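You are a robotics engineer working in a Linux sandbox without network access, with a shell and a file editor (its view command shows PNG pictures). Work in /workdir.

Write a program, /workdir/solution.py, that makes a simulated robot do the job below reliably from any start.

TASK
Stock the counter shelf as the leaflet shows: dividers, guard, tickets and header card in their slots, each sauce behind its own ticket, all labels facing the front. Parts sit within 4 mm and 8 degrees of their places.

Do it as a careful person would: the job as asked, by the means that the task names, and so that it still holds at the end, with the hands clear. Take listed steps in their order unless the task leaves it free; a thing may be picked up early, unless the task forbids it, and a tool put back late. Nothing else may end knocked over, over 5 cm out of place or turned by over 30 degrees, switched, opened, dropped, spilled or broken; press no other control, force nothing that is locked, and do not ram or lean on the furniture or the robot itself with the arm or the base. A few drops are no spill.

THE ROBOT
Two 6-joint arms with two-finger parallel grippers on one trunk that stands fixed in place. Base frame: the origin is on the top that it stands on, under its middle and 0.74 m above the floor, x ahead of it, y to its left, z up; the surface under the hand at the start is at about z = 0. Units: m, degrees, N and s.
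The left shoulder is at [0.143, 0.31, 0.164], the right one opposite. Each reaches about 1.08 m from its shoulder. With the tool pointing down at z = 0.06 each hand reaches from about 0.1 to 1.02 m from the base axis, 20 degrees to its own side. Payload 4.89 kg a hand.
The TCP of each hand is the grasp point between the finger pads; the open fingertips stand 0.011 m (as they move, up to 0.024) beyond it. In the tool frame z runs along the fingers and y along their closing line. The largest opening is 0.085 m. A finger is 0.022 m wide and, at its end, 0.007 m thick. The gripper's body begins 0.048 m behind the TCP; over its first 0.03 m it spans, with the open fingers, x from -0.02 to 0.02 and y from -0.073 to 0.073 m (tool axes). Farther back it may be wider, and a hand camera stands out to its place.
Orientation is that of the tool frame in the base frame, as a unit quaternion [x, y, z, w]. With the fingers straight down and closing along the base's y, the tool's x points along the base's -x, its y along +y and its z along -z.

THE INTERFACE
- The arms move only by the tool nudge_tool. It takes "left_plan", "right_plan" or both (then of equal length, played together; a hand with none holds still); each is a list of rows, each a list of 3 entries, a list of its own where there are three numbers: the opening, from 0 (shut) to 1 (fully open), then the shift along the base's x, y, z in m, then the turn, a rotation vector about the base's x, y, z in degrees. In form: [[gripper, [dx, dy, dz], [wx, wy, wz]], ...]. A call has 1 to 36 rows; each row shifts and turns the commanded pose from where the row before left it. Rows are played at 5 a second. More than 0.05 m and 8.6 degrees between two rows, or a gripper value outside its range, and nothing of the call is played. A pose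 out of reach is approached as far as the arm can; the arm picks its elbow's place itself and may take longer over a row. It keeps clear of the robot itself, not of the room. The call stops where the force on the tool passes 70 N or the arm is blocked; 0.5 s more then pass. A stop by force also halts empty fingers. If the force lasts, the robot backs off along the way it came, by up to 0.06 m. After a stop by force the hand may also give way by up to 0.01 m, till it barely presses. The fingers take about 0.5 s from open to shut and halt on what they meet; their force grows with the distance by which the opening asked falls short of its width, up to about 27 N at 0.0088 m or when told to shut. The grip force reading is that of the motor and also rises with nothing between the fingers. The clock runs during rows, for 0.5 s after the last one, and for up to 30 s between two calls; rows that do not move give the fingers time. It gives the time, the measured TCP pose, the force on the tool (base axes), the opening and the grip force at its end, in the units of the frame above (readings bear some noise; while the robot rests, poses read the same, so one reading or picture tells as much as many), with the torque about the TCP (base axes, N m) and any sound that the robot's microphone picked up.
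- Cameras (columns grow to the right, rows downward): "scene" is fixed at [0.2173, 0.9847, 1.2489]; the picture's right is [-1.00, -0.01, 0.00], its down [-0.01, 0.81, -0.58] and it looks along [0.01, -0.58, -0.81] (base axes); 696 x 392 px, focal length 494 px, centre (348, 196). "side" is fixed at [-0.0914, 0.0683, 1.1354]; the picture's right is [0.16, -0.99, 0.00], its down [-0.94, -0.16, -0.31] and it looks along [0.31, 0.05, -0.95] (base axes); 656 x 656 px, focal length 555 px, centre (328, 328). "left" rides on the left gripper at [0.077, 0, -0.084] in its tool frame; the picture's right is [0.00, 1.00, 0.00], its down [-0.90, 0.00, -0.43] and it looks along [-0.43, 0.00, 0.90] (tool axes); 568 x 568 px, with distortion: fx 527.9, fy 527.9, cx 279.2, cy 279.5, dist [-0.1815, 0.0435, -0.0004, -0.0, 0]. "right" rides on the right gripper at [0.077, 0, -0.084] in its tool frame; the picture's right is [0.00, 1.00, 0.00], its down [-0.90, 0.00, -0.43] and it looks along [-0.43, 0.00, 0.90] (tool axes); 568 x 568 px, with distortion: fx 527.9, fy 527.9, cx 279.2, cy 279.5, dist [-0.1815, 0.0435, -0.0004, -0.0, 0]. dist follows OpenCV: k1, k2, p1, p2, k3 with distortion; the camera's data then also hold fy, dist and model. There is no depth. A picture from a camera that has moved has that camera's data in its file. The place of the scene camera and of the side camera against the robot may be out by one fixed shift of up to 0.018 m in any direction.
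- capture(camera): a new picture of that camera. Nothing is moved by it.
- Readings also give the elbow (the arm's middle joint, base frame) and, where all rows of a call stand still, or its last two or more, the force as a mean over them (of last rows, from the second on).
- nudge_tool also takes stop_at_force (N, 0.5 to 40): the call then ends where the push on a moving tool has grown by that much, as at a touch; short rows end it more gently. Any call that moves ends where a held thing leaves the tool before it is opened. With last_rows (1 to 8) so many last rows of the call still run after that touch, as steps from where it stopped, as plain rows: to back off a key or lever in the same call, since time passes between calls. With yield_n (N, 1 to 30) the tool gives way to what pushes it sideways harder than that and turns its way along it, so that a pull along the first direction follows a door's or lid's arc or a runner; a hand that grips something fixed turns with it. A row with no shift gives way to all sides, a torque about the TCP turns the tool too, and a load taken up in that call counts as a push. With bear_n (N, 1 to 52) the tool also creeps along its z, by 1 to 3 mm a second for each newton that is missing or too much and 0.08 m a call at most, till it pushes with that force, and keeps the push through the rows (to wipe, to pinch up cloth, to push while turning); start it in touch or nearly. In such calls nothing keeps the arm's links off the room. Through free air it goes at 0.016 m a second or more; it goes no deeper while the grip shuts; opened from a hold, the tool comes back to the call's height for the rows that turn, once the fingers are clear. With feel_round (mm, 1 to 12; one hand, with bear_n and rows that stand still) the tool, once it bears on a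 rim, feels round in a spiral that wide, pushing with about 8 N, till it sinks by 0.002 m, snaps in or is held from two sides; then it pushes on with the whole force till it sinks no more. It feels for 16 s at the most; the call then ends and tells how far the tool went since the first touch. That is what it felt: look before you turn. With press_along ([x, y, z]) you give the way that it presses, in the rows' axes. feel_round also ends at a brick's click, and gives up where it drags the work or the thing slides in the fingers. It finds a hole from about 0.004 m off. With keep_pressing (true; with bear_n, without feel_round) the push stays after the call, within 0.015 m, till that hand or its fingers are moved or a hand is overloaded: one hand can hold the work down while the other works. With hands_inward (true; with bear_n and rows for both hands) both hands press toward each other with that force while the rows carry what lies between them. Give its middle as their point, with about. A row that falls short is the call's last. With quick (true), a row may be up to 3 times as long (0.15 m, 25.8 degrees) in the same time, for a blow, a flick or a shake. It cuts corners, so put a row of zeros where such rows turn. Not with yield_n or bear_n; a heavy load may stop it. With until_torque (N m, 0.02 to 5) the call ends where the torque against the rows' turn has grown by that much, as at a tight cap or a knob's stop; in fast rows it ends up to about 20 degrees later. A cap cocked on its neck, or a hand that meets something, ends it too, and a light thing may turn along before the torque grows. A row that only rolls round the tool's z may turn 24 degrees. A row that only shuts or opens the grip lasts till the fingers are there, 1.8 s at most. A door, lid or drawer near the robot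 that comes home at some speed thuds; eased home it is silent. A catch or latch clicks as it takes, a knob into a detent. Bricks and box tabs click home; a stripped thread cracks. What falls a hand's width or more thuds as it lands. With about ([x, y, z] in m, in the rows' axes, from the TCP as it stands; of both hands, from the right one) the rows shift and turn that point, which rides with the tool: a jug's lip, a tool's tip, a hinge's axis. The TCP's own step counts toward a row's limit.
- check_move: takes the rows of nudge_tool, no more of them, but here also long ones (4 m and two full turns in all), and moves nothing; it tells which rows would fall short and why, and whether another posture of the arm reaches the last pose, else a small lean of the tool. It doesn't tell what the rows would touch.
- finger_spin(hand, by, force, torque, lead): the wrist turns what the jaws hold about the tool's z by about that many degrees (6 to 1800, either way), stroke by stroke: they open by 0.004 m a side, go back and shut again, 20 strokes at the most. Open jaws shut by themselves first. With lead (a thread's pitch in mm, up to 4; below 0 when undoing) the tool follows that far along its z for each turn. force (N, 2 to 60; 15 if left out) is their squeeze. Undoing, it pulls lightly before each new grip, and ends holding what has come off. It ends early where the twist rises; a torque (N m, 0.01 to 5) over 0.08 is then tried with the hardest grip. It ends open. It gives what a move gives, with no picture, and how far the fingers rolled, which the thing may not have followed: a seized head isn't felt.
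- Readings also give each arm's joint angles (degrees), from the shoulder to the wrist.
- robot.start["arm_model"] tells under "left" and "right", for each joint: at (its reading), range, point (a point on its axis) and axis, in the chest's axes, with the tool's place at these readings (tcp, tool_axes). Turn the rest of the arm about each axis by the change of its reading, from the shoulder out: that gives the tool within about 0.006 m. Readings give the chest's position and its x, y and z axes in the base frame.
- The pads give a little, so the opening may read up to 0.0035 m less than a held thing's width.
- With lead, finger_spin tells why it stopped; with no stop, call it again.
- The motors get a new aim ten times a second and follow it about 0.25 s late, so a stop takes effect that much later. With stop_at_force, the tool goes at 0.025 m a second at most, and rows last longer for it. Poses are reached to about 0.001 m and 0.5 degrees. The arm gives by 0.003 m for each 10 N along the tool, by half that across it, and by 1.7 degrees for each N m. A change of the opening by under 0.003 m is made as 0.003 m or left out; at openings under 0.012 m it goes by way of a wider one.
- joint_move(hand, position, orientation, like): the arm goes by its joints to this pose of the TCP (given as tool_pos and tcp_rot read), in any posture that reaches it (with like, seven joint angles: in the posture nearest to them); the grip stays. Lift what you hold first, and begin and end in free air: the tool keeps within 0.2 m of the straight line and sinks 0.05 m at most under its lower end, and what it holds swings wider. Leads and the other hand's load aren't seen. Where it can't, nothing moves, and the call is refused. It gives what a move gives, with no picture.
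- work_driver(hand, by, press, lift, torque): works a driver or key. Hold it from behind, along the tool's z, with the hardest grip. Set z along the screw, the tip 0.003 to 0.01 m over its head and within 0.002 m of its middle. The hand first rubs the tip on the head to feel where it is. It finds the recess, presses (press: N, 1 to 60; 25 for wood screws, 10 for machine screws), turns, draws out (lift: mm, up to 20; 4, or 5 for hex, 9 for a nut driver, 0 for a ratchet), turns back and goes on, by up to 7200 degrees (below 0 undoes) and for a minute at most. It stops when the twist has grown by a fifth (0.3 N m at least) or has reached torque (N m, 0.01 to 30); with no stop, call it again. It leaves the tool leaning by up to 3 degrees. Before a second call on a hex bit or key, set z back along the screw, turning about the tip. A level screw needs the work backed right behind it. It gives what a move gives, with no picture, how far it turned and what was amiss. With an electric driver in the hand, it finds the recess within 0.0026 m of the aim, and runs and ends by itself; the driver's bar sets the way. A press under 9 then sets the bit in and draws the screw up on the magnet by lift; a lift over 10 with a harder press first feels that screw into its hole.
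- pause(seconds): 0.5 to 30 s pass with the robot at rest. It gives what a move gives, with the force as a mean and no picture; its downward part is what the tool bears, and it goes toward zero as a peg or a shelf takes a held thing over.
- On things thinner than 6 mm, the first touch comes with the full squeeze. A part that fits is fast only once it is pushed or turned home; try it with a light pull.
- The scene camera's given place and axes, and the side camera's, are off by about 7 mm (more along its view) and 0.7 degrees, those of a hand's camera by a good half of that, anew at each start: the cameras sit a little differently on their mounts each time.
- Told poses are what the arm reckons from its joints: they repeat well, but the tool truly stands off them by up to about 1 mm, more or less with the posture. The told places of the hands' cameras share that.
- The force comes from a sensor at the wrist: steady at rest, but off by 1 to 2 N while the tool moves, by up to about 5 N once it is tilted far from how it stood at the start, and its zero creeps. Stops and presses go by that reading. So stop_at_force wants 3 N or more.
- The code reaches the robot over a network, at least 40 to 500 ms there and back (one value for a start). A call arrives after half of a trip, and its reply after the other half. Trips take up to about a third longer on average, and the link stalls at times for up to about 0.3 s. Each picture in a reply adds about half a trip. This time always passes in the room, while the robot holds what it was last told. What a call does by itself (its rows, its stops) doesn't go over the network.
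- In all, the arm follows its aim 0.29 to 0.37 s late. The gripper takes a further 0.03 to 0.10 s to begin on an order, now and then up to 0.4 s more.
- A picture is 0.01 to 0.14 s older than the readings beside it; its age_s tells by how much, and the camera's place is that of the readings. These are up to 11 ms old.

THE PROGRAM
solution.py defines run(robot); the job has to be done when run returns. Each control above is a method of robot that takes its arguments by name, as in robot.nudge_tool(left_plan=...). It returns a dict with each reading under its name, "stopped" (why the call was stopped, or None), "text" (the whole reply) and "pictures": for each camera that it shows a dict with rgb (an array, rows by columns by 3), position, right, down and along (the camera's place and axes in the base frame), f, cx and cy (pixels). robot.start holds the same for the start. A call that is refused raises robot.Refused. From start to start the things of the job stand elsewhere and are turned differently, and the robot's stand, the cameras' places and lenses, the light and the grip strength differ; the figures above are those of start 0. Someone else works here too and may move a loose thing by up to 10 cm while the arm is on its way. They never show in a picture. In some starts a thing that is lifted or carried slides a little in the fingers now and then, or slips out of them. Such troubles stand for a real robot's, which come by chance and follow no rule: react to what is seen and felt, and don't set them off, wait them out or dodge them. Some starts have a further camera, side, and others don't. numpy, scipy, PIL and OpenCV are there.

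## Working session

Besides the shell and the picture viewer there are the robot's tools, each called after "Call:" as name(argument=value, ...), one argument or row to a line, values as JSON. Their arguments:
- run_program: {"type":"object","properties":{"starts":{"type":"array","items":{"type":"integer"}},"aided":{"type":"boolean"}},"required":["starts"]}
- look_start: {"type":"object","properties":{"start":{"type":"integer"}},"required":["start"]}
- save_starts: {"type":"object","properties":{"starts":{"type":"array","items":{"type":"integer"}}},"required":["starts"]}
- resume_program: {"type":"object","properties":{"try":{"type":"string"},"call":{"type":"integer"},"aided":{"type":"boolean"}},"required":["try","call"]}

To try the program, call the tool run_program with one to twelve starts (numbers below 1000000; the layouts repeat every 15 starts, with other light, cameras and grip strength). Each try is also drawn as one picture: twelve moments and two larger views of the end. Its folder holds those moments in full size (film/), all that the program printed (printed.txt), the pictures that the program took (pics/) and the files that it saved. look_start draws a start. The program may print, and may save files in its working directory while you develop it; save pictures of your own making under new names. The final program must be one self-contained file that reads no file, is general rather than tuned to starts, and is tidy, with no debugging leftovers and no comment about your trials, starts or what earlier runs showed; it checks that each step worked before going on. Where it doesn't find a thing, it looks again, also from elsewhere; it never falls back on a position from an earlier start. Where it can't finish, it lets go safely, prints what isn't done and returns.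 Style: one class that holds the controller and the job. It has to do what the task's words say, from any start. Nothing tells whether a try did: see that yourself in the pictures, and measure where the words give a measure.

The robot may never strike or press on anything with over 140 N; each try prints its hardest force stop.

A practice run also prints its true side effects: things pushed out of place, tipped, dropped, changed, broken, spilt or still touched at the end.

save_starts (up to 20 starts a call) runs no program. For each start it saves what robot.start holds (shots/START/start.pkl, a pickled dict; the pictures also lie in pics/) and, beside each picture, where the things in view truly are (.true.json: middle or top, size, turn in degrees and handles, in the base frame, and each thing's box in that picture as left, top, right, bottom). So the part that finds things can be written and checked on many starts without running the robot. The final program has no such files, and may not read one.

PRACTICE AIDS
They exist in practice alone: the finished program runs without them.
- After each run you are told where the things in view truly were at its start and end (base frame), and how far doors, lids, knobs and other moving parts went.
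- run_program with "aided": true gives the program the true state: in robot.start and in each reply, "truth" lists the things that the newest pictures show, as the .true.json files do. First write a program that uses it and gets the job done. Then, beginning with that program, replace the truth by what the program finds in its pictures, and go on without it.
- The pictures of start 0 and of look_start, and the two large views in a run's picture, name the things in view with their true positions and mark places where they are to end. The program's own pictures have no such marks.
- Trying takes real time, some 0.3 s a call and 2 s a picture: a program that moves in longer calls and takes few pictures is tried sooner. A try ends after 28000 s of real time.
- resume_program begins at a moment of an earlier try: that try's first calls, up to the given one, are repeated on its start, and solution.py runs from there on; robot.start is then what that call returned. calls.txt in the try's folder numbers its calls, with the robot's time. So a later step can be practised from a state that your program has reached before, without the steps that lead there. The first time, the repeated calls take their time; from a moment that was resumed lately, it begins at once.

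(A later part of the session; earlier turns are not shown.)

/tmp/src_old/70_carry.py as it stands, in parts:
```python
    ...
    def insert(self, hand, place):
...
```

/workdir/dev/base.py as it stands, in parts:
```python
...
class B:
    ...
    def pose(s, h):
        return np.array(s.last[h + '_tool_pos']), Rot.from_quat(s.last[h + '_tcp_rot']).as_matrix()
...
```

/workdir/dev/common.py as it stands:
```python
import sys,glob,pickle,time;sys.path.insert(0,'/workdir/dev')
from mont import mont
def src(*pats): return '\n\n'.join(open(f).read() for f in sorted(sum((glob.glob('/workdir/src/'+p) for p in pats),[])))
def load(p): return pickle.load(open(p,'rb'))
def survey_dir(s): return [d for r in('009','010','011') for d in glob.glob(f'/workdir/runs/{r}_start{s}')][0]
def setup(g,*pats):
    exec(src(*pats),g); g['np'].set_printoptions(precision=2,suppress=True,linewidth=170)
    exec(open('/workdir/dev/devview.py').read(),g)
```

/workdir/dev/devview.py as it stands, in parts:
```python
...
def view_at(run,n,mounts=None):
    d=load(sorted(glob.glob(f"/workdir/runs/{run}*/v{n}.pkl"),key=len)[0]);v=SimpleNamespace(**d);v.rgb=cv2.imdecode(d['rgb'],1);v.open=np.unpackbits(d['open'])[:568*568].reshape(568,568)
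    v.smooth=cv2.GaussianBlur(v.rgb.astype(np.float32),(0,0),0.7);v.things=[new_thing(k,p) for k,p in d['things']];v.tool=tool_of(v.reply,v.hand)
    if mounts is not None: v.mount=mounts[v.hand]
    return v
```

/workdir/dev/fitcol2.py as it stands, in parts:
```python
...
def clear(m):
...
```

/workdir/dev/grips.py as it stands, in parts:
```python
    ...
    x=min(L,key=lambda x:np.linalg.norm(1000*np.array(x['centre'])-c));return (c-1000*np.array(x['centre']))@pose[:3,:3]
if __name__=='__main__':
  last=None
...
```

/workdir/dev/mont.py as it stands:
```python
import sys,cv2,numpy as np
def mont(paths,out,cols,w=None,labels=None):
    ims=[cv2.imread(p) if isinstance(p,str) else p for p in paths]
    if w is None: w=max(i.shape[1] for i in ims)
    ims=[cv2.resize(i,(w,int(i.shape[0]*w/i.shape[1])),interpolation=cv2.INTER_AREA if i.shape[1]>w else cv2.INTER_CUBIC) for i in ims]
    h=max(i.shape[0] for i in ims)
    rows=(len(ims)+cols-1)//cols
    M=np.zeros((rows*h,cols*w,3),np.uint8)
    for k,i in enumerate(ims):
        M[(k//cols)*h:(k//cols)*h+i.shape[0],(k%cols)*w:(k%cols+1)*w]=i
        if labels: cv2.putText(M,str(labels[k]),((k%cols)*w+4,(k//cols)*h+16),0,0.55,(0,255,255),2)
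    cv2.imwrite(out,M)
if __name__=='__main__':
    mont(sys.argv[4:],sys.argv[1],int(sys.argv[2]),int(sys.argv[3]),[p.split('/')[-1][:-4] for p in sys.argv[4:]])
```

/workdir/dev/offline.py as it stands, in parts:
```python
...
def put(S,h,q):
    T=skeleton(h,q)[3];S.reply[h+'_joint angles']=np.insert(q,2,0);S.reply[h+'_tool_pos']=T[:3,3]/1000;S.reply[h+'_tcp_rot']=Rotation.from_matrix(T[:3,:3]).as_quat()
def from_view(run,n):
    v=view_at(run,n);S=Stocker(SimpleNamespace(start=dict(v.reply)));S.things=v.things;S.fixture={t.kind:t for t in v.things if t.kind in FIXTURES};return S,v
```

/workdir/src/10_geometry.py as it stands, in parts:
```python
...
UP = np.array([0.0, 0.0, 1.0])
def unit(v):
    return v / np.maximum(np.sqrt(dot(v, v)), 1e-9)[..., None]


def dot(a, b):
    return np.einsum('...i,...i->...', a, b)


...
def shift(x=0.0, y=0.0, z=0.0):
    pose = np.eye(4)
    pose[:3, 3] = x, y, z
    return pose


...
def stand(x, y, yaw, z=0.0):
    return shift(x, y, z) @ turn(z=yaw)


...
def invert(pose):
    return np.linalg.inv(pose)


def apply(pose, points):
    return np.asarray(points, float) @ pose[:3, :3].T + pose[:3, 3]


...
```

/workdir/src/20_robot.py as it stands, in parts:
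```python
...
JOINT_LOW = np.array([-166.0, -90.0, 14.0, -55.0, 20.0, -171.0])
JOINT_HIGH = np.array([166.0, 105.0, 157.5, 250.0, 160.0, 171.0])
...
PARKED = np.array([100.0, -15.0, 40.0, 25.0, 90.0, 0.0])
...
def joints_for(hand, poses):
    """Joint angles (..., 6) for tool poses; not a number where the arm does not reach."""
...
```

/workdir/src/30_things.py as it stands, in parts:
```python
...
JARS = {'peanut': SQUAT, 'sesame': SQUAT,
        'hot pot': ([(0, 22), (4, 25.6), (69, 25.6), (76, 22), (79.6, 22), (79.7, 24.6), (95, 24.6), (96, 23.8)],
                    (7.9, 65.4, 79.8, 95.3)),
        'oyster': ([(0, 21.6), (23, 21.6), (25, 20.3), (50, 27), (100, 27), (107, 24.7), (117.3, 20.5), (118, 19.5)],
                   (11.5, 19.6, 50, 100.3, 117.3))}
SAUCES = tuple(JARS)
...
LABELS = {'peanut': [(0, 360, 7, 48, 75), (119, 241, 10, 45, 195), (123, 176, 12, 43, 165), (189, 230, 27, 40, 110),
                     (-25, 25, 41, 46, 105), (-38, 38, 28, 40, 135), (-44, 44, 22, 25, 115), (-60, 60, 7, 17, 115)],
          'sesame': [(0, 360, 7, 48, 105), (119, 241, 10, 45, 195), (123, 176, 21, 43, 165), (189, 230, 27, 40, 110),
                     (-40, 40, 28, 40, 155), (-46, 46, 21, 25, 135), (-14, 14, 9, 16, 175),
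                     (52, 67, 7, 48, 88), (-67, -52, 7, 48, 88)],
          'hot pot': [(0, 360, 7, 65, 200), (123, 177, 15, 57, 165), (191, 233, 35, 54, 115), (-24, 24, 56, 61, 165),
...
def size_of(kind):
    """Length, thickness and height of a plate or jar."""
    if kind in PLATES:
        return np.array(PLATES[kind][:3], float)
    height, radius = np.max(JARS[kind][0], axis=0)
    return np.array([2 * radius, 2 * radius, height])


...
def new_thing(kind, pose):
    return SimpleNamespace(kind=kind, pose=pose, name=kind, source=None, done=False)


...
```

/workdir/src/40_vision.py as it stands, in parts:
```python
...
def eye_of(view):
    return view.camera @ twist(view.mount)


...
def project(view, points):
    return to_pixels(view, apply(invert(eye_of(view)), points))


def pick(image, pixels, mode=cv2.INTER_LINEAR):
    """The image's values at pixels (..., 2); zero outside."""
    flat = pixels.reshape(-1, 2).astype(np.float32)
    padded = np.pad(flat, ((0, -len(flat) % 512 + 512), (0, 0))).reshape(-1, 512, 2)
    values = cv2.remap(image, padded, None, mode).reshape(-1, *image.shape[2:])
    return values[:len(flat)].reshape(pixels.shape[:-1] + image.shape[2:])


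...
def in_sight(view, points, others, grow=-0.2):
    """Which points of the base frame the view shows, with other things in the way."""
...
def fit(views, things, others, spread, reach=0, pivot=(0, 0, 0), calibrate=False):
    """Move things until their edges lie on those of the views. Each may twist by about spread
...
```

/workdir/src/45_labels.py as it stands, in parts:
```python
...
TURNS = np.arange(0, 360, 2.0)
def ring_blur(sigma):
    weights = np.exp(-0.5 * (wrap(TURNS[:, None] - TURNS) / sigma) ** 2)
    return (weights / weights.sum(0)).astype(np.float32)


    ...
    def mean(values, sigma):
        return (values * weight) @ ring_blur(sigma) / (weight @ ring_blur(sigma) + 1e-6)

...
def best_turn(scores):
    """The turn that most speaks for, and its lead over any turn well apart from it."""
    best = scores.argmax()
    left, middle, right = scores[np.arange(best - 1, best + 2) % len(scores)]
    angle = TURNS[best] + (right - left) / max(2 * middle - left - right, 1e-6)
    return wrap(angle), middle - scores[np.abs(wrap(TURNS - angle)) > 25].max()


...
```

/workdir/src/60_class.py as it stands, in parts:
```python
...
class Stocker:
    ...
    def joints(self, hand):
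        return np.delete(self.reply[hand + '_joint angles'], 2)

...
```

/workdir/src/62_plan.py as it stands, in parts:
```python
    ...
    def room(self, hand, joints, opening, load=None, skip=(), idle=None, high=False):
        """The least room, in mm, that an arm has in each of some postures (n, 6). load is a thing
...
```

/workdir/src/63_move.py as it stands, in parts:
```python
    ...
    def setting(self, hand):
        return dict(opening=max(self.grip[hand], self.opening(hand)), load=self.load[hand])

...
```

View /tmp/m.png

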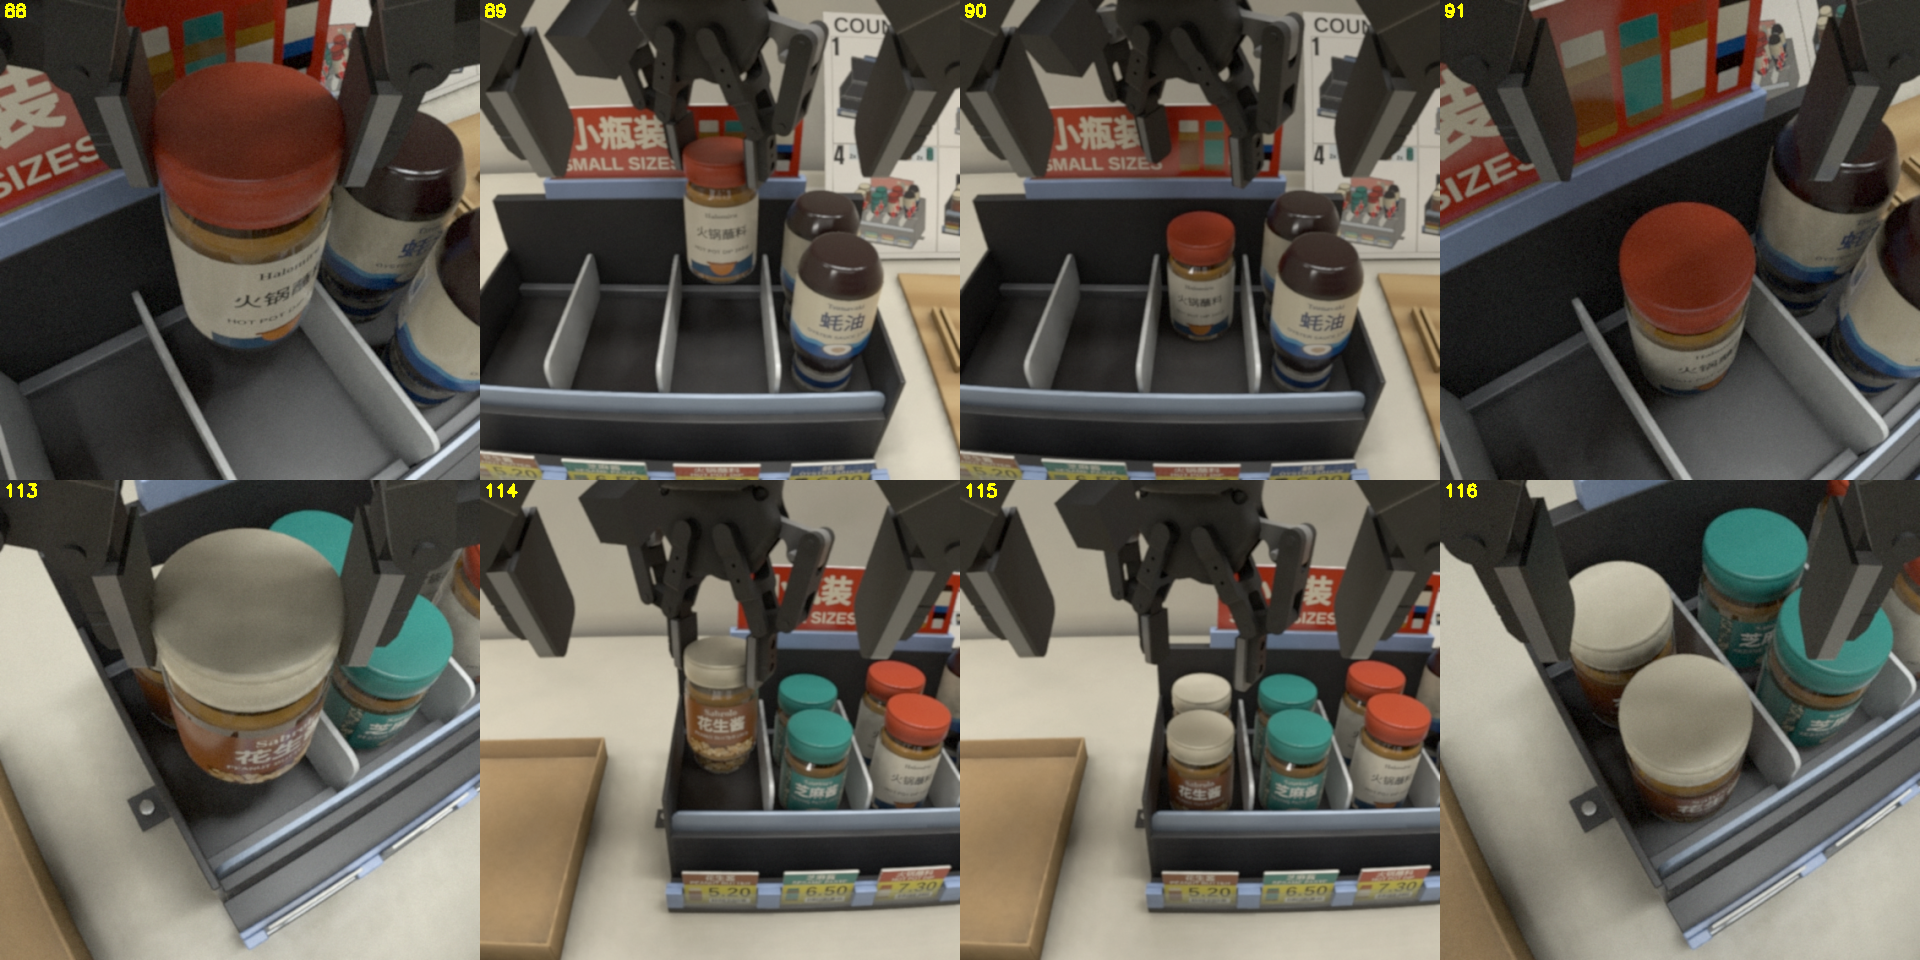

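```bash
cd /workdir; cat > dev/labset.py <<'E'
# collect unrolled labels of all logged readings -> dev/labset.pkl
import sys,re;sys.path.insert(0,'/workdir/dev')
from common import *
setup(globals(),'[0-4]*.py')
D=[]
for d in sorted(glob.glob('/workdir/runs/019_start[03]')+glob.glob('/workdir/runs/02*_*')):
    run=d.split('/')[-1]
    if not glob.glob(d+'/log.txt'): continue
    L=open(d+'/log.txt').read();cache={}
    for m in re.finditer(r'read_label ([a-z ]+) \[([v\d,]+)\] = ([\d.]+) \[([^]]*)\] vs true \[([^]]*)\] yaw (\S+).*\n(< \w+)?',L):
        e=np.array(m[5].split(),float);p=np.array(m[4].split(),float)
        if np.linalg.norm(e)>5: continue
        ns=[int(x[1:]) for x in m[2].split(',')];jar=new_thing(m[1],stand(p[0],p[1],p[3]-float(m[6]),p[2]));S=[]
        for n in ns:
            if n not in cache:
                if len(cache)>10: cache.clear()
                cache[n]=view_at(run,n)
            v=cache[n];w=cache.get(ns[-1]) or view_at(run,ns[-1]);others=[o for o in w.things if o.kind not in JARS or np.linalg.norm(o.pose[:2,3]-p[:2])>20]
            if p[2]<10:
                others=[o for o in others if o.kind not in JARS or o.pose[2,3]>10]
                for t in w.truth:
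                    for k in SAUCES:
                        c=1000*np.array(t.get('centre',[0,0,0]))
                        if k in t['name'] and 'small' in t['name'] and np.linalg.norm(c[:2]-p[:2])>20: others.append(new_thing(k,stand(c[0],c[1],0,4)))
            elif len(ns)==2:
                known=[t for t in v.things if t.kind=='shelf'][0];P=known.pose;fit([v],[known],v.things,[2,2,2,.1,.1,.4],12,(0,0,60));v=SimpleNamespace(**vars(v));v.camera=P@invert(known.pose)@v.camera;known.pose=P
            heights=np.arange(LABELS[jar.kind][0][2]+2,LABELS[jar.kind][0][3]-1.5,1.5)
            out=np.c_[np.sin(np.radians(TURNS)),-np.cos(np.radians(TURNS)),0*TURNS]
            points=apply(jar.pose,size_of(jar.kind)[0]/2*out+heights[:,None,None]*UP)
            way=apply(invert(jar.pose),eye_of(v)[:3,3])-apply(invert(jar.pose),points)
            cos=dot(unit(way),out);flat=dot(unit(way[...,:2]),out[:,:2]);vis=cos>.1;vis[vis]=in_sight(v,points[vis],others,1.0)
            S.append(dict(n=n,col=(pick(v.smooth,project(v,points))/v.white).astype(np.float16),cos=cos.astype(np.float16),flat=flat.astype(np.float16),vis=vis,dist=np.linalg.norm(way,axis=-1).astype(np.float16)))
        D.append(dict(run=run,kind=m[1],case='tray' if p[2]<10 else 'held' if p[2]>70 else 'placed',views=S,old=(float(m[3]),float(m[6]))))
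pickle.dump(D,open('/workdir/dev/labset.pkl','wb'));print(len(D))
ims=[]
for k in SAUCES:
    a=b=0
    for d in D:
        if d['kind']==k and d['case']!='placed':
            for s in d['views']:
                w=(s['vis']*np.clip(s['cos'].astype(float)-.4,0,1)*(300/s['dist'].astype(float))**3)[...,None];a=a+w*s['col'];b=b+w
    M=np.roll(a/(b+1e-9),90,1)[::-1];pickle.dump(M,open(f'/tmp/lab_{k}.pkl','wb'));ims.append(cv2.resize((230*M[...,::-1]).clip(0,255).astype(np.uint8),None,fx=7,fy=7*1.5/.9,interpolation=cv2.INTER_CUBIC))
cv2.imwrite('/tmp/m.png',np.vstack(ims))
E
time python3 dev/labset.py
```

```text
333
real	0m32.644s
user	0m53.005s
sys	0m0.899s
```

View /tmp/m.png

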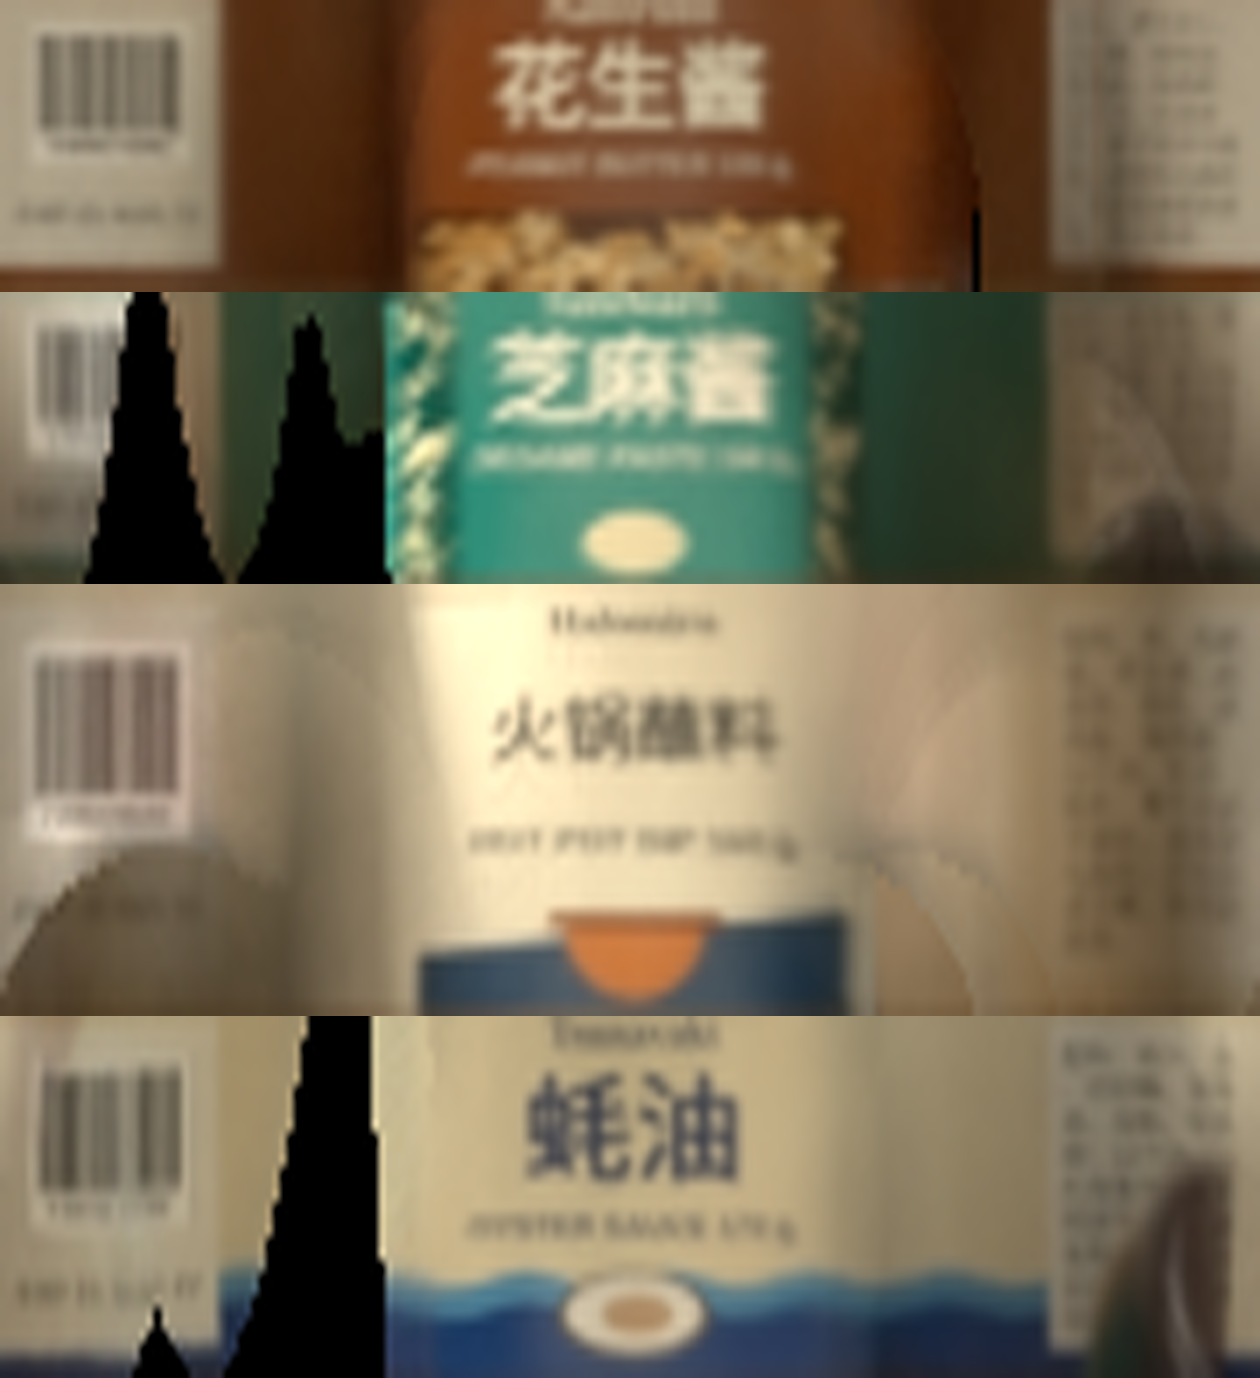

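```bash
cd /workdir; cat > dev/lab2.py <<'E'
import sys;sys.path.insert(0,'/workdir/dev')
from common import *
setup(globals(),'[0-4]*.py')
D=load('/workdir/dev/labset.pkl')
P={'peanut':[(0,360,7,48),(119,241,10,45),(123,176,12,43),(189,230,27,40),(-25,25,41,46),(-38,38,28,40),(-44,44,22,25),(-60,60,7,17)],
'sesame':[(0,360,7,48),(119,241,10,45),(123,176,21,43),(189,230,27,40),(-24,24,42,46),(-40,40,28,40),(-46,46,21,25),(-14,14,9,16),(52,67,7,48),(-67,-52,7,48)],
'hot pot':[(0,360,7,65),(123,177,15,57),(191,233,35,54),(-24,24,56,61),(-40,40,40,49),(-45,45,28,32),(-60,60,7,16),(0,60,7,20),(-21,21,15,21),(-14,14,10,15)],
'oyster':[(0,360,49,99),(-118,118,49,61),(123,176,55,93),(189,227,73,90),(-24,24,91,96),(-29,29,76,88),(-45,45,67,71),(-18,18,53,62)]}
def H(k): return np.arange(P[k][0][2]+2,P[k][0][3]-1.5,1.5)
def index(k):
    h=H(k);I=np.zeros((len(h),180),int)
    for i,(a,b,f,t) in enumerate(P[k]): I[np.ix_((h>f)&(h<t),(TURNS-a)%360<=b-a)]=i
    return I
def hb(h,s): return np.exp(-.5*((h[:,None]-h)/s)**2).astype(np.float32)
def W(s): return (s['vis']*np.clip(4*(s['cos'].astype('f')-.12),0,1)*np.clip(3*s['flat'].astype('f')-.6,0,1)*np.minimum(350/s['dist'].astype('f'),1.3)**2).astype('f')
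if __name__=='__main__':
  for k in SAUCES:
    I=index(k);h=H(k);C=np.ones((len(P[k]),3));VV=list({(d['run'],s['n'],round(float(s['dist'].mean()))):s for d in D if d['kind']==k for s in d['views']}.values())
    for it in range(25):
        a=np.zeros_like(C);b=np.zeros(len(C))
        for s in VV:
            w=W(s)**2;c=s['col'].astype('f');B=hb(h,25);R=ring_blur(10)
            sh=(B@(w*c.mean(2))@R+1e-9)/(B@(w*C[I].mean(2))@R+1e-9)
            for ch in range(3): a[:,ch]+=np.bincount(I.ravel(),(w*c[...,ch]/sh).ravel(),len(C))
            b+=np.bincount(I.ravel(),w.ravel(),len(C))
        C=a/b[:,None];C*=200/C.max()
    print(repr(k)+':',[(*p,tuple(int(5*round(x/5)) for x in c)) for p,c in zip(P[k],C)])
E
python3 dev/lab2.py | tee /tmp/lab.txt; python3 - <<'E'
import pickle,collections
D=pickle.load(open('/workdir/dev/labset.pkl','rb'))
print(collections.Counter((d['case'],d['kind']) for d in D))
E
```

```text
'peanut': [(0, 360, 7, 48, (140, 85, 45)), (119, 241, 10, 45, (140, 125, 100)), (123, 176, 12, 43, (140, 125, 105)), (189, 230, 27, 40, (120, 110, 90)), (-25, 25, 41, 46, (190, 145, 110)), (-38, 38, 28, 40, (200, 165, 135)), (-44, 44, 22, 25, (135, 90, 65)), (-60, 60, 7, 17, (155, 120, 70))]
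'sesame': [(0, 360, 7, 48, (90, 135, 105)), (119, 241, 10, 45, (150, 135, 105)), (123, 176, 21, 43, (165, 140, 105)), (189, 230, 27, 40, (140, 125, 105)), (-24, 24, 42, 46, (150, 180, 155)), (-40, 40, 28, 40, (185, 200, 170)), (-46, 46, 21, 25, (110, 140, 120)), (-14, 14, 9, 16, (170, 165, 125)), (52, 67, 7, 48, (110, 125, 90)), (-67, -52, 7, 48, (110, 130, 100))]
'hot pot': [(0, 360, 7, 65, (200, 180, 145)), (123, 177, 15, 57, (195, 165, 125)), (191, 233, 35, 54, (175, 150, 130)), (-24, 24, 56, 61, (190, 175, 145)), (-40, 40, 40, 49, (165, 150, 125)), (-45, 45, 28, 32, (170, 160, 130)), (-60, 60, 7, 16, (60, 65, 65)), (0, 60, 7, 20, (65, 65, 65)), (-21, 21, 15, 21, (135, 85, 50)), (-14, 14, 10, 15, (120, 80, 55))]
'oyster': [(0, 360, 49, 99, (200, 180, 145)), (-118, 118, 49, 61, (60, 75, 105)), (123, 176, 55, 93, (195, 175, 145)), (189, 227, 73, 90, (165, 150, 130)), (-24, 24, 91, 96, (190, 170, 135)), (-29, 29, 76, 88, (140, 130, 115)), (-45, 45, 67, 71, (190, 170, 135)), (-18, 18, 53, 62, (185, 170, 145))]
Counter({('placed', 'peanut'): 40, ('tray', 'peanut'): 39, ('tray', 'sesame'): 38, ('tray', 'hot pot'): 38, ('placed', 'hot pot'): 37, ('held', 'peanut'): 30, ('held', 'hot pot'): 27, ('placed', 'sesame'): 26, ('tray', 'oyster'): 17, ('held', 'sesame'): 16, ('placed', 'oyster'): 15, ('held', 'oyster'): 10})
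```

```bash
cd /workdir; cat > dev/lab3.py <<'E'
import sys;sys.path.insert(0,'/workdir/dev')
from lab2 import *
COL={'peanut':[(110,58,25),(225,210,170),(195,182,148),(135,128,105),(150,100,70),(170,130,98),(140,88,58),(150,110,58)],
'sesame':[(65,125,95),(215,195,155),(185,168,135),(135,125,105),(130,165,130),(160,180,145),(110,150,120),(185,185,140),(100,125,90),(100,125,90)],
'hot pot':[(220,200,160),(185,168,135),(135,120,100),(185,168,135),(160,147,118),(190,173,138),(55,68,75),(55,68,75),(180,110,55),(180,110,55)],
'oyster':[(210,190,145),(45,70,100),(180,165,128),(125,115,90),(180,165,125),(130,122,108),(175,158,122),(170,155,125)]}
MIX=np.float32([[.3,.59,.11],[1,0,-1],[-.5,1,-.5]])
def run(sa=15,sh=8,cw=.3,clip=.3,off=.08,gain=1,bl=1.0,show=False,cast=1.):
    SK={}
    for k in SAUCES:
        s=np.moveaxis(np.float32(COL[k])[index(k)],2,0)/200;B=hb(H(k),1.5*bl);s=(B/B.sum(1,keepdims=True))@s@ring_blur(2.5)
        s=np.einsum('ij,jhw->ihw',MIX,np.log(s+off));SK[k]=np.array([np.roll(s,t,2) for t in range(180)])
    R25=ring_blur(2.5);RA=ring_blur(sa);out=[]
    for d in D:
        k=d['kind'];tot=0;B=hb(H(k),sh)
        for s in d['views']:
            w=W(s);use=w.any(0)
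            if not use.any(): continue
            c=np.moveaxis(s['col'].astype('f'),2,0);c=(c*w)@R25/(w@R25+1e-6);c=np.log(c+off*(c[1]*w).sum()/w.sum()/.6)
            c=np.einsum('ij,jhw->ihw',MIX,c)[...,use];w=w[:,use];R=RA[np.ix_(use,use)]
            r=c-gain*SK[k][...,use]
            L=r[:,0]-(B@(r[:,0]*w)@R)/(B@w@R+1e-6)
            C=r[:,1:]-cast*(r[:,1:]*w).sum((2,3),keepdims=True)/w.sum()
            e=L**2+cw*(C**2).sum(1)
            tot=tot-(w*np.log1p(e/clip**2)).sum((1,2))*clip**2
        a,lead=best_turn(tot+np.zeros(180));out.append((a,lead))
    O=np.array(out);txt=''
    for case in('tray','held','placed'):
        m=np.array([d['case']==case for d in D]);bad=m&(np.abs(O[:,0])>12);good=m&~bad
        txt+=f'{case}: bad {bad.sum()} maxlead {O[bad,1].max(initial=0):.1f} p5 {np.percentile(O[good,1],5):.1f} rms {O[good,0].std():.2f} mean {O[good,0].mean():.1f} max {np.abs(O[good,0]).max():.1f} | '
    if show:
        for d,o in zip(D,O):
            if abs(o[0])>5 or o[1]<show: print('  ',d['run'],d['kind'],d['case'],[s['n'] for s in d['views']][:2],o.round(1),d['old'])
    return txt
if __name__=='__main__':
    O=np.array([d['old'] for d in D])
    for case in('tray','held','placed'):
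        m=np.array([d['case']==case for d in D]);bad=m&(np.abs(O[:,1])>12);print('old',case,bad.sum(),O[bad,0].max(initial=0),O[m&~bad,1].std().round(2))
    for a in sys.argv[1:]: print(a,eval(f'run({a})'),flush=True)
E
time python3 dev/lab3.py '' 'cw=0' 'cw=1' 'cast=.5' 'sa=8,sh=20' 'sa=25,sh=6' 'clip=.15' 2>&1 | cut -c1-260
```

```text
old tray 1 0.24 0.81
old held 5 13.55 1.83
old placed 27 7.88 1.98
 tray: bad 0 maxlead 0.0 p5 11.7 rms 0.82 mean -0.4 max 3.2 | held: bad 0 maxlead 0.0 p5 15.1 rms 2.03 mean 0.1 max 4.6 | placed: bad 4 maxlead 6.6 p5 7.0 rms 2.10 mean -0.0 max 8.9 | 
cw=0 tray: bad 0 maxlead 0.0 p5 13.1 rms 0.66 mean -0.1 max 2.1 | held: bad 0 maxlead 0.0 p5 13.6 rms 2.02 mean -0.1 max 4.5 | placed: bad 4 maxlead 5.6 p5 5.4 rms 2.11 mean -0.2 max 9.0 | 
cw=1 tray: bad 0 maxlead 0.0 p5 8.2 rms 1.14 mean -0.8 max 5.2 | held: bad 0 maxlead 0.0 p5 16.5 rms 2.12 mean 0.3 max 6.1 | placed: bad 5 maxlead 7.4 p5 8.0 rms 2.26 mean 0.2 max 8.9 | 
cast=.5 tray: bad 0 maxlead 0.0 p5 11.7 rms 0.82 mean -0.5 max 3.0 | held: bad 0 maxlead 0.0 p5 14.9 rms 2.01 mean 0.2 max 4.7 | placed: bad 4 maxlead 6.5 p5 6.8 rms 2.06 mean 0.1 max 8.9 | 
sa=8,sh=20 tray: bad 0 maxlead 0.0 p5 15.7 rms 0.86 mean -0.4 max 3.6 | held: bad 1 maxlead 4.9 p5 15.2 rms 1.99 mean 0.2 max 4.7 | placed: bad 4 maxlead 6.5 p5 7.1 rms 2.06 mean -0.2 max 7.4 | 
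sa=25,sh=6 tray: bad 0 maxlead 0.0 p5 12.3 rms 0.95 mean -0.4 max 4.4 | held: bad 1 maxlead 3.5 p5 27.5 rms 2.01 mean 0.3 max 5.1 | placed: bad 4 maxlead 6.0 p5 7.3 rms 2.05 mean 0.0 max 8.7 | 
clip=.15 tray: bad 0 maxlead 0.0 p5 8.0 rms 0.91 mean -0.4 max 3.6 | held: bad 0 maxlead 0.0 p5 7.9 rms 2.00 mean 0.2 max 4.6 | placed: bad 4 maxlead 1.5 p5 3.6 rms 2.10 mean 0.0 max 8.6 | 
real	1m31.225s
user	2m41.755s
sys	0m1.508s
```

```bash
cd /workdir; python3 dev/lab3.py 'clip=.15,cast=.5,cw=.2,show=2.5' 'clip=.1,cast=.5,cw=.2' 'clip=.15,cast=.5,cw=.2,gain=.85' 'clip=.15,cast=.5,cw=.2,bl=.6' 2>&1 | cut -c1-260
```

```text
old tray 1 0.24 0.81
old held 5 13.55 1.83
old placed 27 7.88 1.98
   020_start1 peanut placed [122, 123] [-6.6  5.1] (1.31, 0.0)
   020_start1 hot pot placed [122, 123] [-20.6   1.5] (0.31, 0.2)
   020_start1 hot pot placed [122, 123] [-5.6 20.6] (7.0, 0.2)
   020_start6 hot pot placed [140, 141] [71.1  0. ] (0.35, 1.6)
   020_start6 hot pot placed [145, 146] [0.1 2.1] (3.41, -0.5)
   020_start8 hot pot placed [130, 131] [0.7 0.1] (0.44, 0.8)
   020_start8 hot pot placed [133, 134] [8.6 0.9] (0.24, 78.8)
   020_start8 hot pot placed [139, 140] [-0.6  0.6] (1.22, -1.2)
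   020_start8 hot pot held [147, 148] [0.3 1.2] (1.34, 24.0)
   020_start8 hot pot placed [149, 150] [58.   0.6] (0.05, -133.8)
clip=.15,cast=.5,cw=.2,show=2.5 tray: bad 0 maxlead 0.0 p5 8.2 rms 0.83 mean -0.4 max 2.9 | held: bad 0 maxlead 0.0 p5 7.8 rms 1.97 mean 0.2 max 4.6 | placed: bad 3 maxlead 1.5 p5 3.1 rms 2.01 mean 0.0 max 8.6 | 
clip=.1,cast=.5,cw=.2 tray: bad 0 maxlead 0.0 p5 5.7 rms 0.89 mean -0.4 max 3.0 | held: bad 0 maxlead 0.0 p5 5.1 rms 1.98 mean 0.2 max 4.5 | placed: bad 2 maxlead 0.4 p5 1.6 rms 1.99 mean 0.1 max 8.4 | 
clip=.15,cast=.5,cw=.2,gain=.85 tray: bad 0 maxlead 0.0 p5 8.1 rms 0.75 mean -0.3 max 2.8 | held: bad 0 maxlead 0.0 p5 7.2 rms 1.95 mean 0.2 max 4.3 | placed: bad 2 maxlead 0.9 p5 2.6 rms 2.01 mean 0.0 max 8.9 | 
clip=.15,cast=.5,cw=.2,bl=.6 tray: bad 0 maxlead 0.0 p5 8.3 rms 0.87 mean -0.4 max 2.9 | held: bad 0 maxlead 0.0 p5 8.3 rms 1.98 mean 0.2 max 4.6 | placed: bad 4 maxlead 1.7 p5 3.7 rms 2.01 mean 0.1 max 8.6 | 
```

```bash
cd /workdir; cat > /tmp/a.py <<'E'
import sys;sys.path.insert(0,'/workdir/dev')
from offline import *
S,v=from_view('020_start14',95);h='left';put(S,'right',PARKED);S.grip[h]=63
q=S.joints(h);print(q,JOINT_LOW,JOINT_HIGH);st=S.setting(h)
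J=joints_for(h,np.array([shift(z=z)@S.aim[h] for z in range(0,120,12)]));print(J.round(1));print(S.room(h,J,**st),S.room(h,J,high=True,**st))
E
python3 /tmp/a.py
```

```text
[  41.1   -8.1  120.5  122.2   91.4 -173. ] [-166.  -90.   14.  -55.   20. -171.] [166.  105.  157.5 250.  160.  171. ]
[[  41.2   -8.   120.4  122.2   91.5 -172.9]
 [  41.2   -8.7  119.1  120.2   91.5 -172.9]
 [  41.2   -9.3  117.7  118.2   91.5 -172.9]
 [  41.2   -9.9  116.3  116.3   91.5 -172.9]
 [  41.2  -10.3  114.9  114.3   91.5 -172.9]
 [  41.2  -10.8  113.4  112.5   91.5 -172.9]
 [  41.2  -11.1  111.9  110.6   91.5 -172.9]
 [  41.2  -11.4  110.4  108.7   91.5 -172.9]
 [  41.2  -11.6  108.8  106.9   91.5 -172.9]
 [  41.2  -11.8  107.2  105.1   91.5 -172.9]]
[-100. -100. -100. -100. -100. -100. -100. -100. -100. -100.] [-100. -100. -100. -100. -100. -100. -100. -100. -100. -100.]
```

```bash
cd /workdir; cat dev/probe2.py | head -40; python3 - <<'E'
import pickle,glob
d=pickle.load(open(glob.glob('/workdir/shots/*/start.pkl')[0],'rb'))
print([j['range'] for j in d['arm_model']['left']['joints']] if 'joints' in d['arm_model']['left'] else d['arm_model']['left'])
E
```

```text
import sys,re;sys.path.insert(0,'/workdir/dev')
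from pairs import *
OK,BAD,_,_=load('/tmp/probe.pkl');S=world(3)[0];S.things=[];S.fixture={}
BAD=[b for b in BAD if S.room(b[0],b[1][None],14,idle=b[2])[0]>1.5]
def feats(h,q,qo):
    mid,wr,ac,T=skeleton(h,q);sh=SHOULDER[h];P={}
    for a in range(0,220,20):
        for s in(1,.85,.7): P[f'elbow{a}/{s}']=sh+s*(mid-sh)+a*ac
    for z in range(0,-260,-15):
        for x,y in((0,0),(30,0),(-30,0),(0,30),(0,-30)): P[f'tool{x},{y},{z}']=apply(T,[x,y,z])
    G={f'mast{j}':(np.array(a,float),np.array(b,float)) for j,(a,b,r) in enumerate(MAST)}
    for a in(0,30,60,100,136,170): G[f'sh{a}']=(sh+a*ac,sh+(a+.1)*ac)
    for n,c in zip(NM,arm_capsules(h,q)[:5]): G[n]=c[:2]
    for n,c in zip(NM,arm_capsules(OTHER[h],qo)[:5]): G['o'+n]=c[:2]
    X=np.array(list(P.values()));return [(p,g) for g in G for p in P],np.concatenate([segment_distance(X,*G[g]) for g in G])
names=feats(*OK[0])[0];FO=np.array([feats(*a)[1] for a in OK]);FB=np.array([feats(*a[:3])[1] for a in BAD]);low=np.sort(FO,0)[2];left=np.ones(len(FB),bool)
for _ in range(8):
    c=((FB<low+2)&left[:,None]&(FO.std(0)>5)).sum(0);o=np.argsort(-c)[:4];k=o[0];print([(names[j],int(c[j]),int(low[j])) for j in o],np.sort(FB[left&(FB[:,k]<low[k]+2),k]).round()[[0,-1]],np.sort(FO[:,k])[:6].round());left&=~(FB[:,k]<low[k]+2)
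    if not left.any(): break
print(left.sum())
{'at': [-3.2, -12.31, 0.0, 104.47, 92.16, 89.99, -3.22], 'range': [[-170.0, 170.0], [-95.0, 112.0], [0.0, 0.0], [2.0, 164.0], [-66.0, 273.0], [-170.0, 170.0], [-175.0, 175.0]], 'point': [[0.06, 0.42, 0.0], [0.0677, 0.2822, 0.0], [0.0677, 0.2822, 0.0], [-0.03, 0.4079, 0.4153], [0.3611, 0.4298, 0.4005], [0.3682, 0.303, 0.4005], [0.468, 0.3086, 0.3005]], 'axis': [[0.0, 0.0, -1.0], [-0.0559, 0.9984, 0.0], [0.0, 0.0, 0.0], [-0.0559, 0.9984, 0.0], [0.0559, -0.9984, 0.0], [0.9984, 0.0559, 0.0], [0.0, 0.0001, 1.0]], 'slides': [False, False, False, False, False, False, False], 'tcp': [0.468, 0.3086, 0.1585], 'tool_axes': [[-1.0, 0.0003, 0.0], [0.0003, 1.0, -0.0001], [0.0, -0.0001, -1.0]]}
```

```bash
cd /workdir; for s in 1 6 7 10 12; do echo == $s; n=$(grep -n '^> inspect' runs/020_start$s/log.txt | tail -1 | cut -d: -f1); tail -n +$n runs/020_start$s/log.txt | grep -E 'refit|check_place' | grep -v 'shelf =' | python3 -c "
import sys,re
o=[]
for l in sys.stdin:
    if 'refit' in l: m=re.search(r'= (\S+)',l)[1]
    else:
        g=re.search(r'check_place (.*?) = (\w+) done (\w+) \[([^]]*)\]',l);import numpy as np;v=np.array(g[4].split(),float);o.append(f'{g[1][:3]}{\"T\" if \"ticket\" in g[1] else \"\"} {m} {np.linalg.norm(v[:3]):.1f}/{np.linalg.norm(v[3:]):.0f}'+('' if g[3]=='True' else '!!'))
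print('  '.join(o))"; done
```

```text
== 1
div 0.92 1.1/0  div 0.96 0.9/0  div 0.90 1.0/0  gua 0.97 0.7/1  hea 0.87 1.2/0  peaT 0.80 0.6/1  sesT 0.85 0.5/1  hotT 0.88 0.4/1  oysT 0.84 0.4/1  pea 0.75 1.0/0  pea 0.76 0.8/1  ses 0.77 1.0/1  ses 0.78 1.1/1  hot 0.70 0.9/3  hot 0.70 1.0/1  oys 0.73 1.2/4  oys 0.78 1.5/0
== 6
div 0.97 0.9/0  div 0.95 0.7/0  div 0.93 0.9/0  gua 0.98 0.5/0  hea 0.98 0.4/1  peaT 0.91 0.9/0  sesT 0.93 0.7/0  hotT 0.87 0.7/0  oysT 0.84 0.6/0  pea 0.83 0.8/0  pea 0.84 0.4/2  ses 0.87 1.2/1  ses 0.84 0.2/2  hot 0.80 1.7/1  hot 0.79 0.6/1  oys 0.82 0.2/2  oys 0.84 0.5/1
== 7
div 0.91 1.1/0  div 0.94 0.8/1  div 0.88 1.2/0  gua 0.91 1.3/0  hea 0.76 1.7/1  peaT 0.82 0.6/1  sesT 0.83 1.4/1  hotT 0.86 1.1/1  oysT 0.80 1.3/1  pea 0.81 0.4/0  pea 0.75 1.3/1  ses 0.85 0.5/1  ses 0.74 0.6/2  hot 0.70 2.5/1  hot 0.61 0.3/1  oys 0.75 0.6/4  oys 0.76 0.9/1
== 10
div 0.94 1.1/0  div 0.96 1.1/0  div 0.91 1.2/0  gua 0.98 1.0/0  hea 0.87 0.2/0  peaT 0.90 0.2/1  sesT 0.89 0.2/1  hotT 0.87 1.1/1  oysT 0.89 0.7/1  pea 0.86 2.0/0  pea 0.82 0.7/2  ses 0.84 1.1/2  ses 0.84 1.3/0  hot 0.76 0.7/1  hot 0.73 0.3/2  oys 0.80 0.4/2  oys 0.82 1.7/2
== 12
div 0.92 1.1/0  div 0.93 1.3/0  div 0.88 1.0/0  gua 0.94 0.6/1  hea 0.80 0.6/0  peaT 0.79 0.4/0  sesT 0.64 1.6/2  hotT 0.83 1.2/1  oysT 0.72 1.4/0  ses 0.69 1.3/3  ses 0.73 0.6/2  hot 0.59 0.4/4  hot 0.69 0.4/1  oys 0.71 1.2/4  oys 0.75 0.8/1  pea 0.69 0.7/0  pea 0.74 1.4/2
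```

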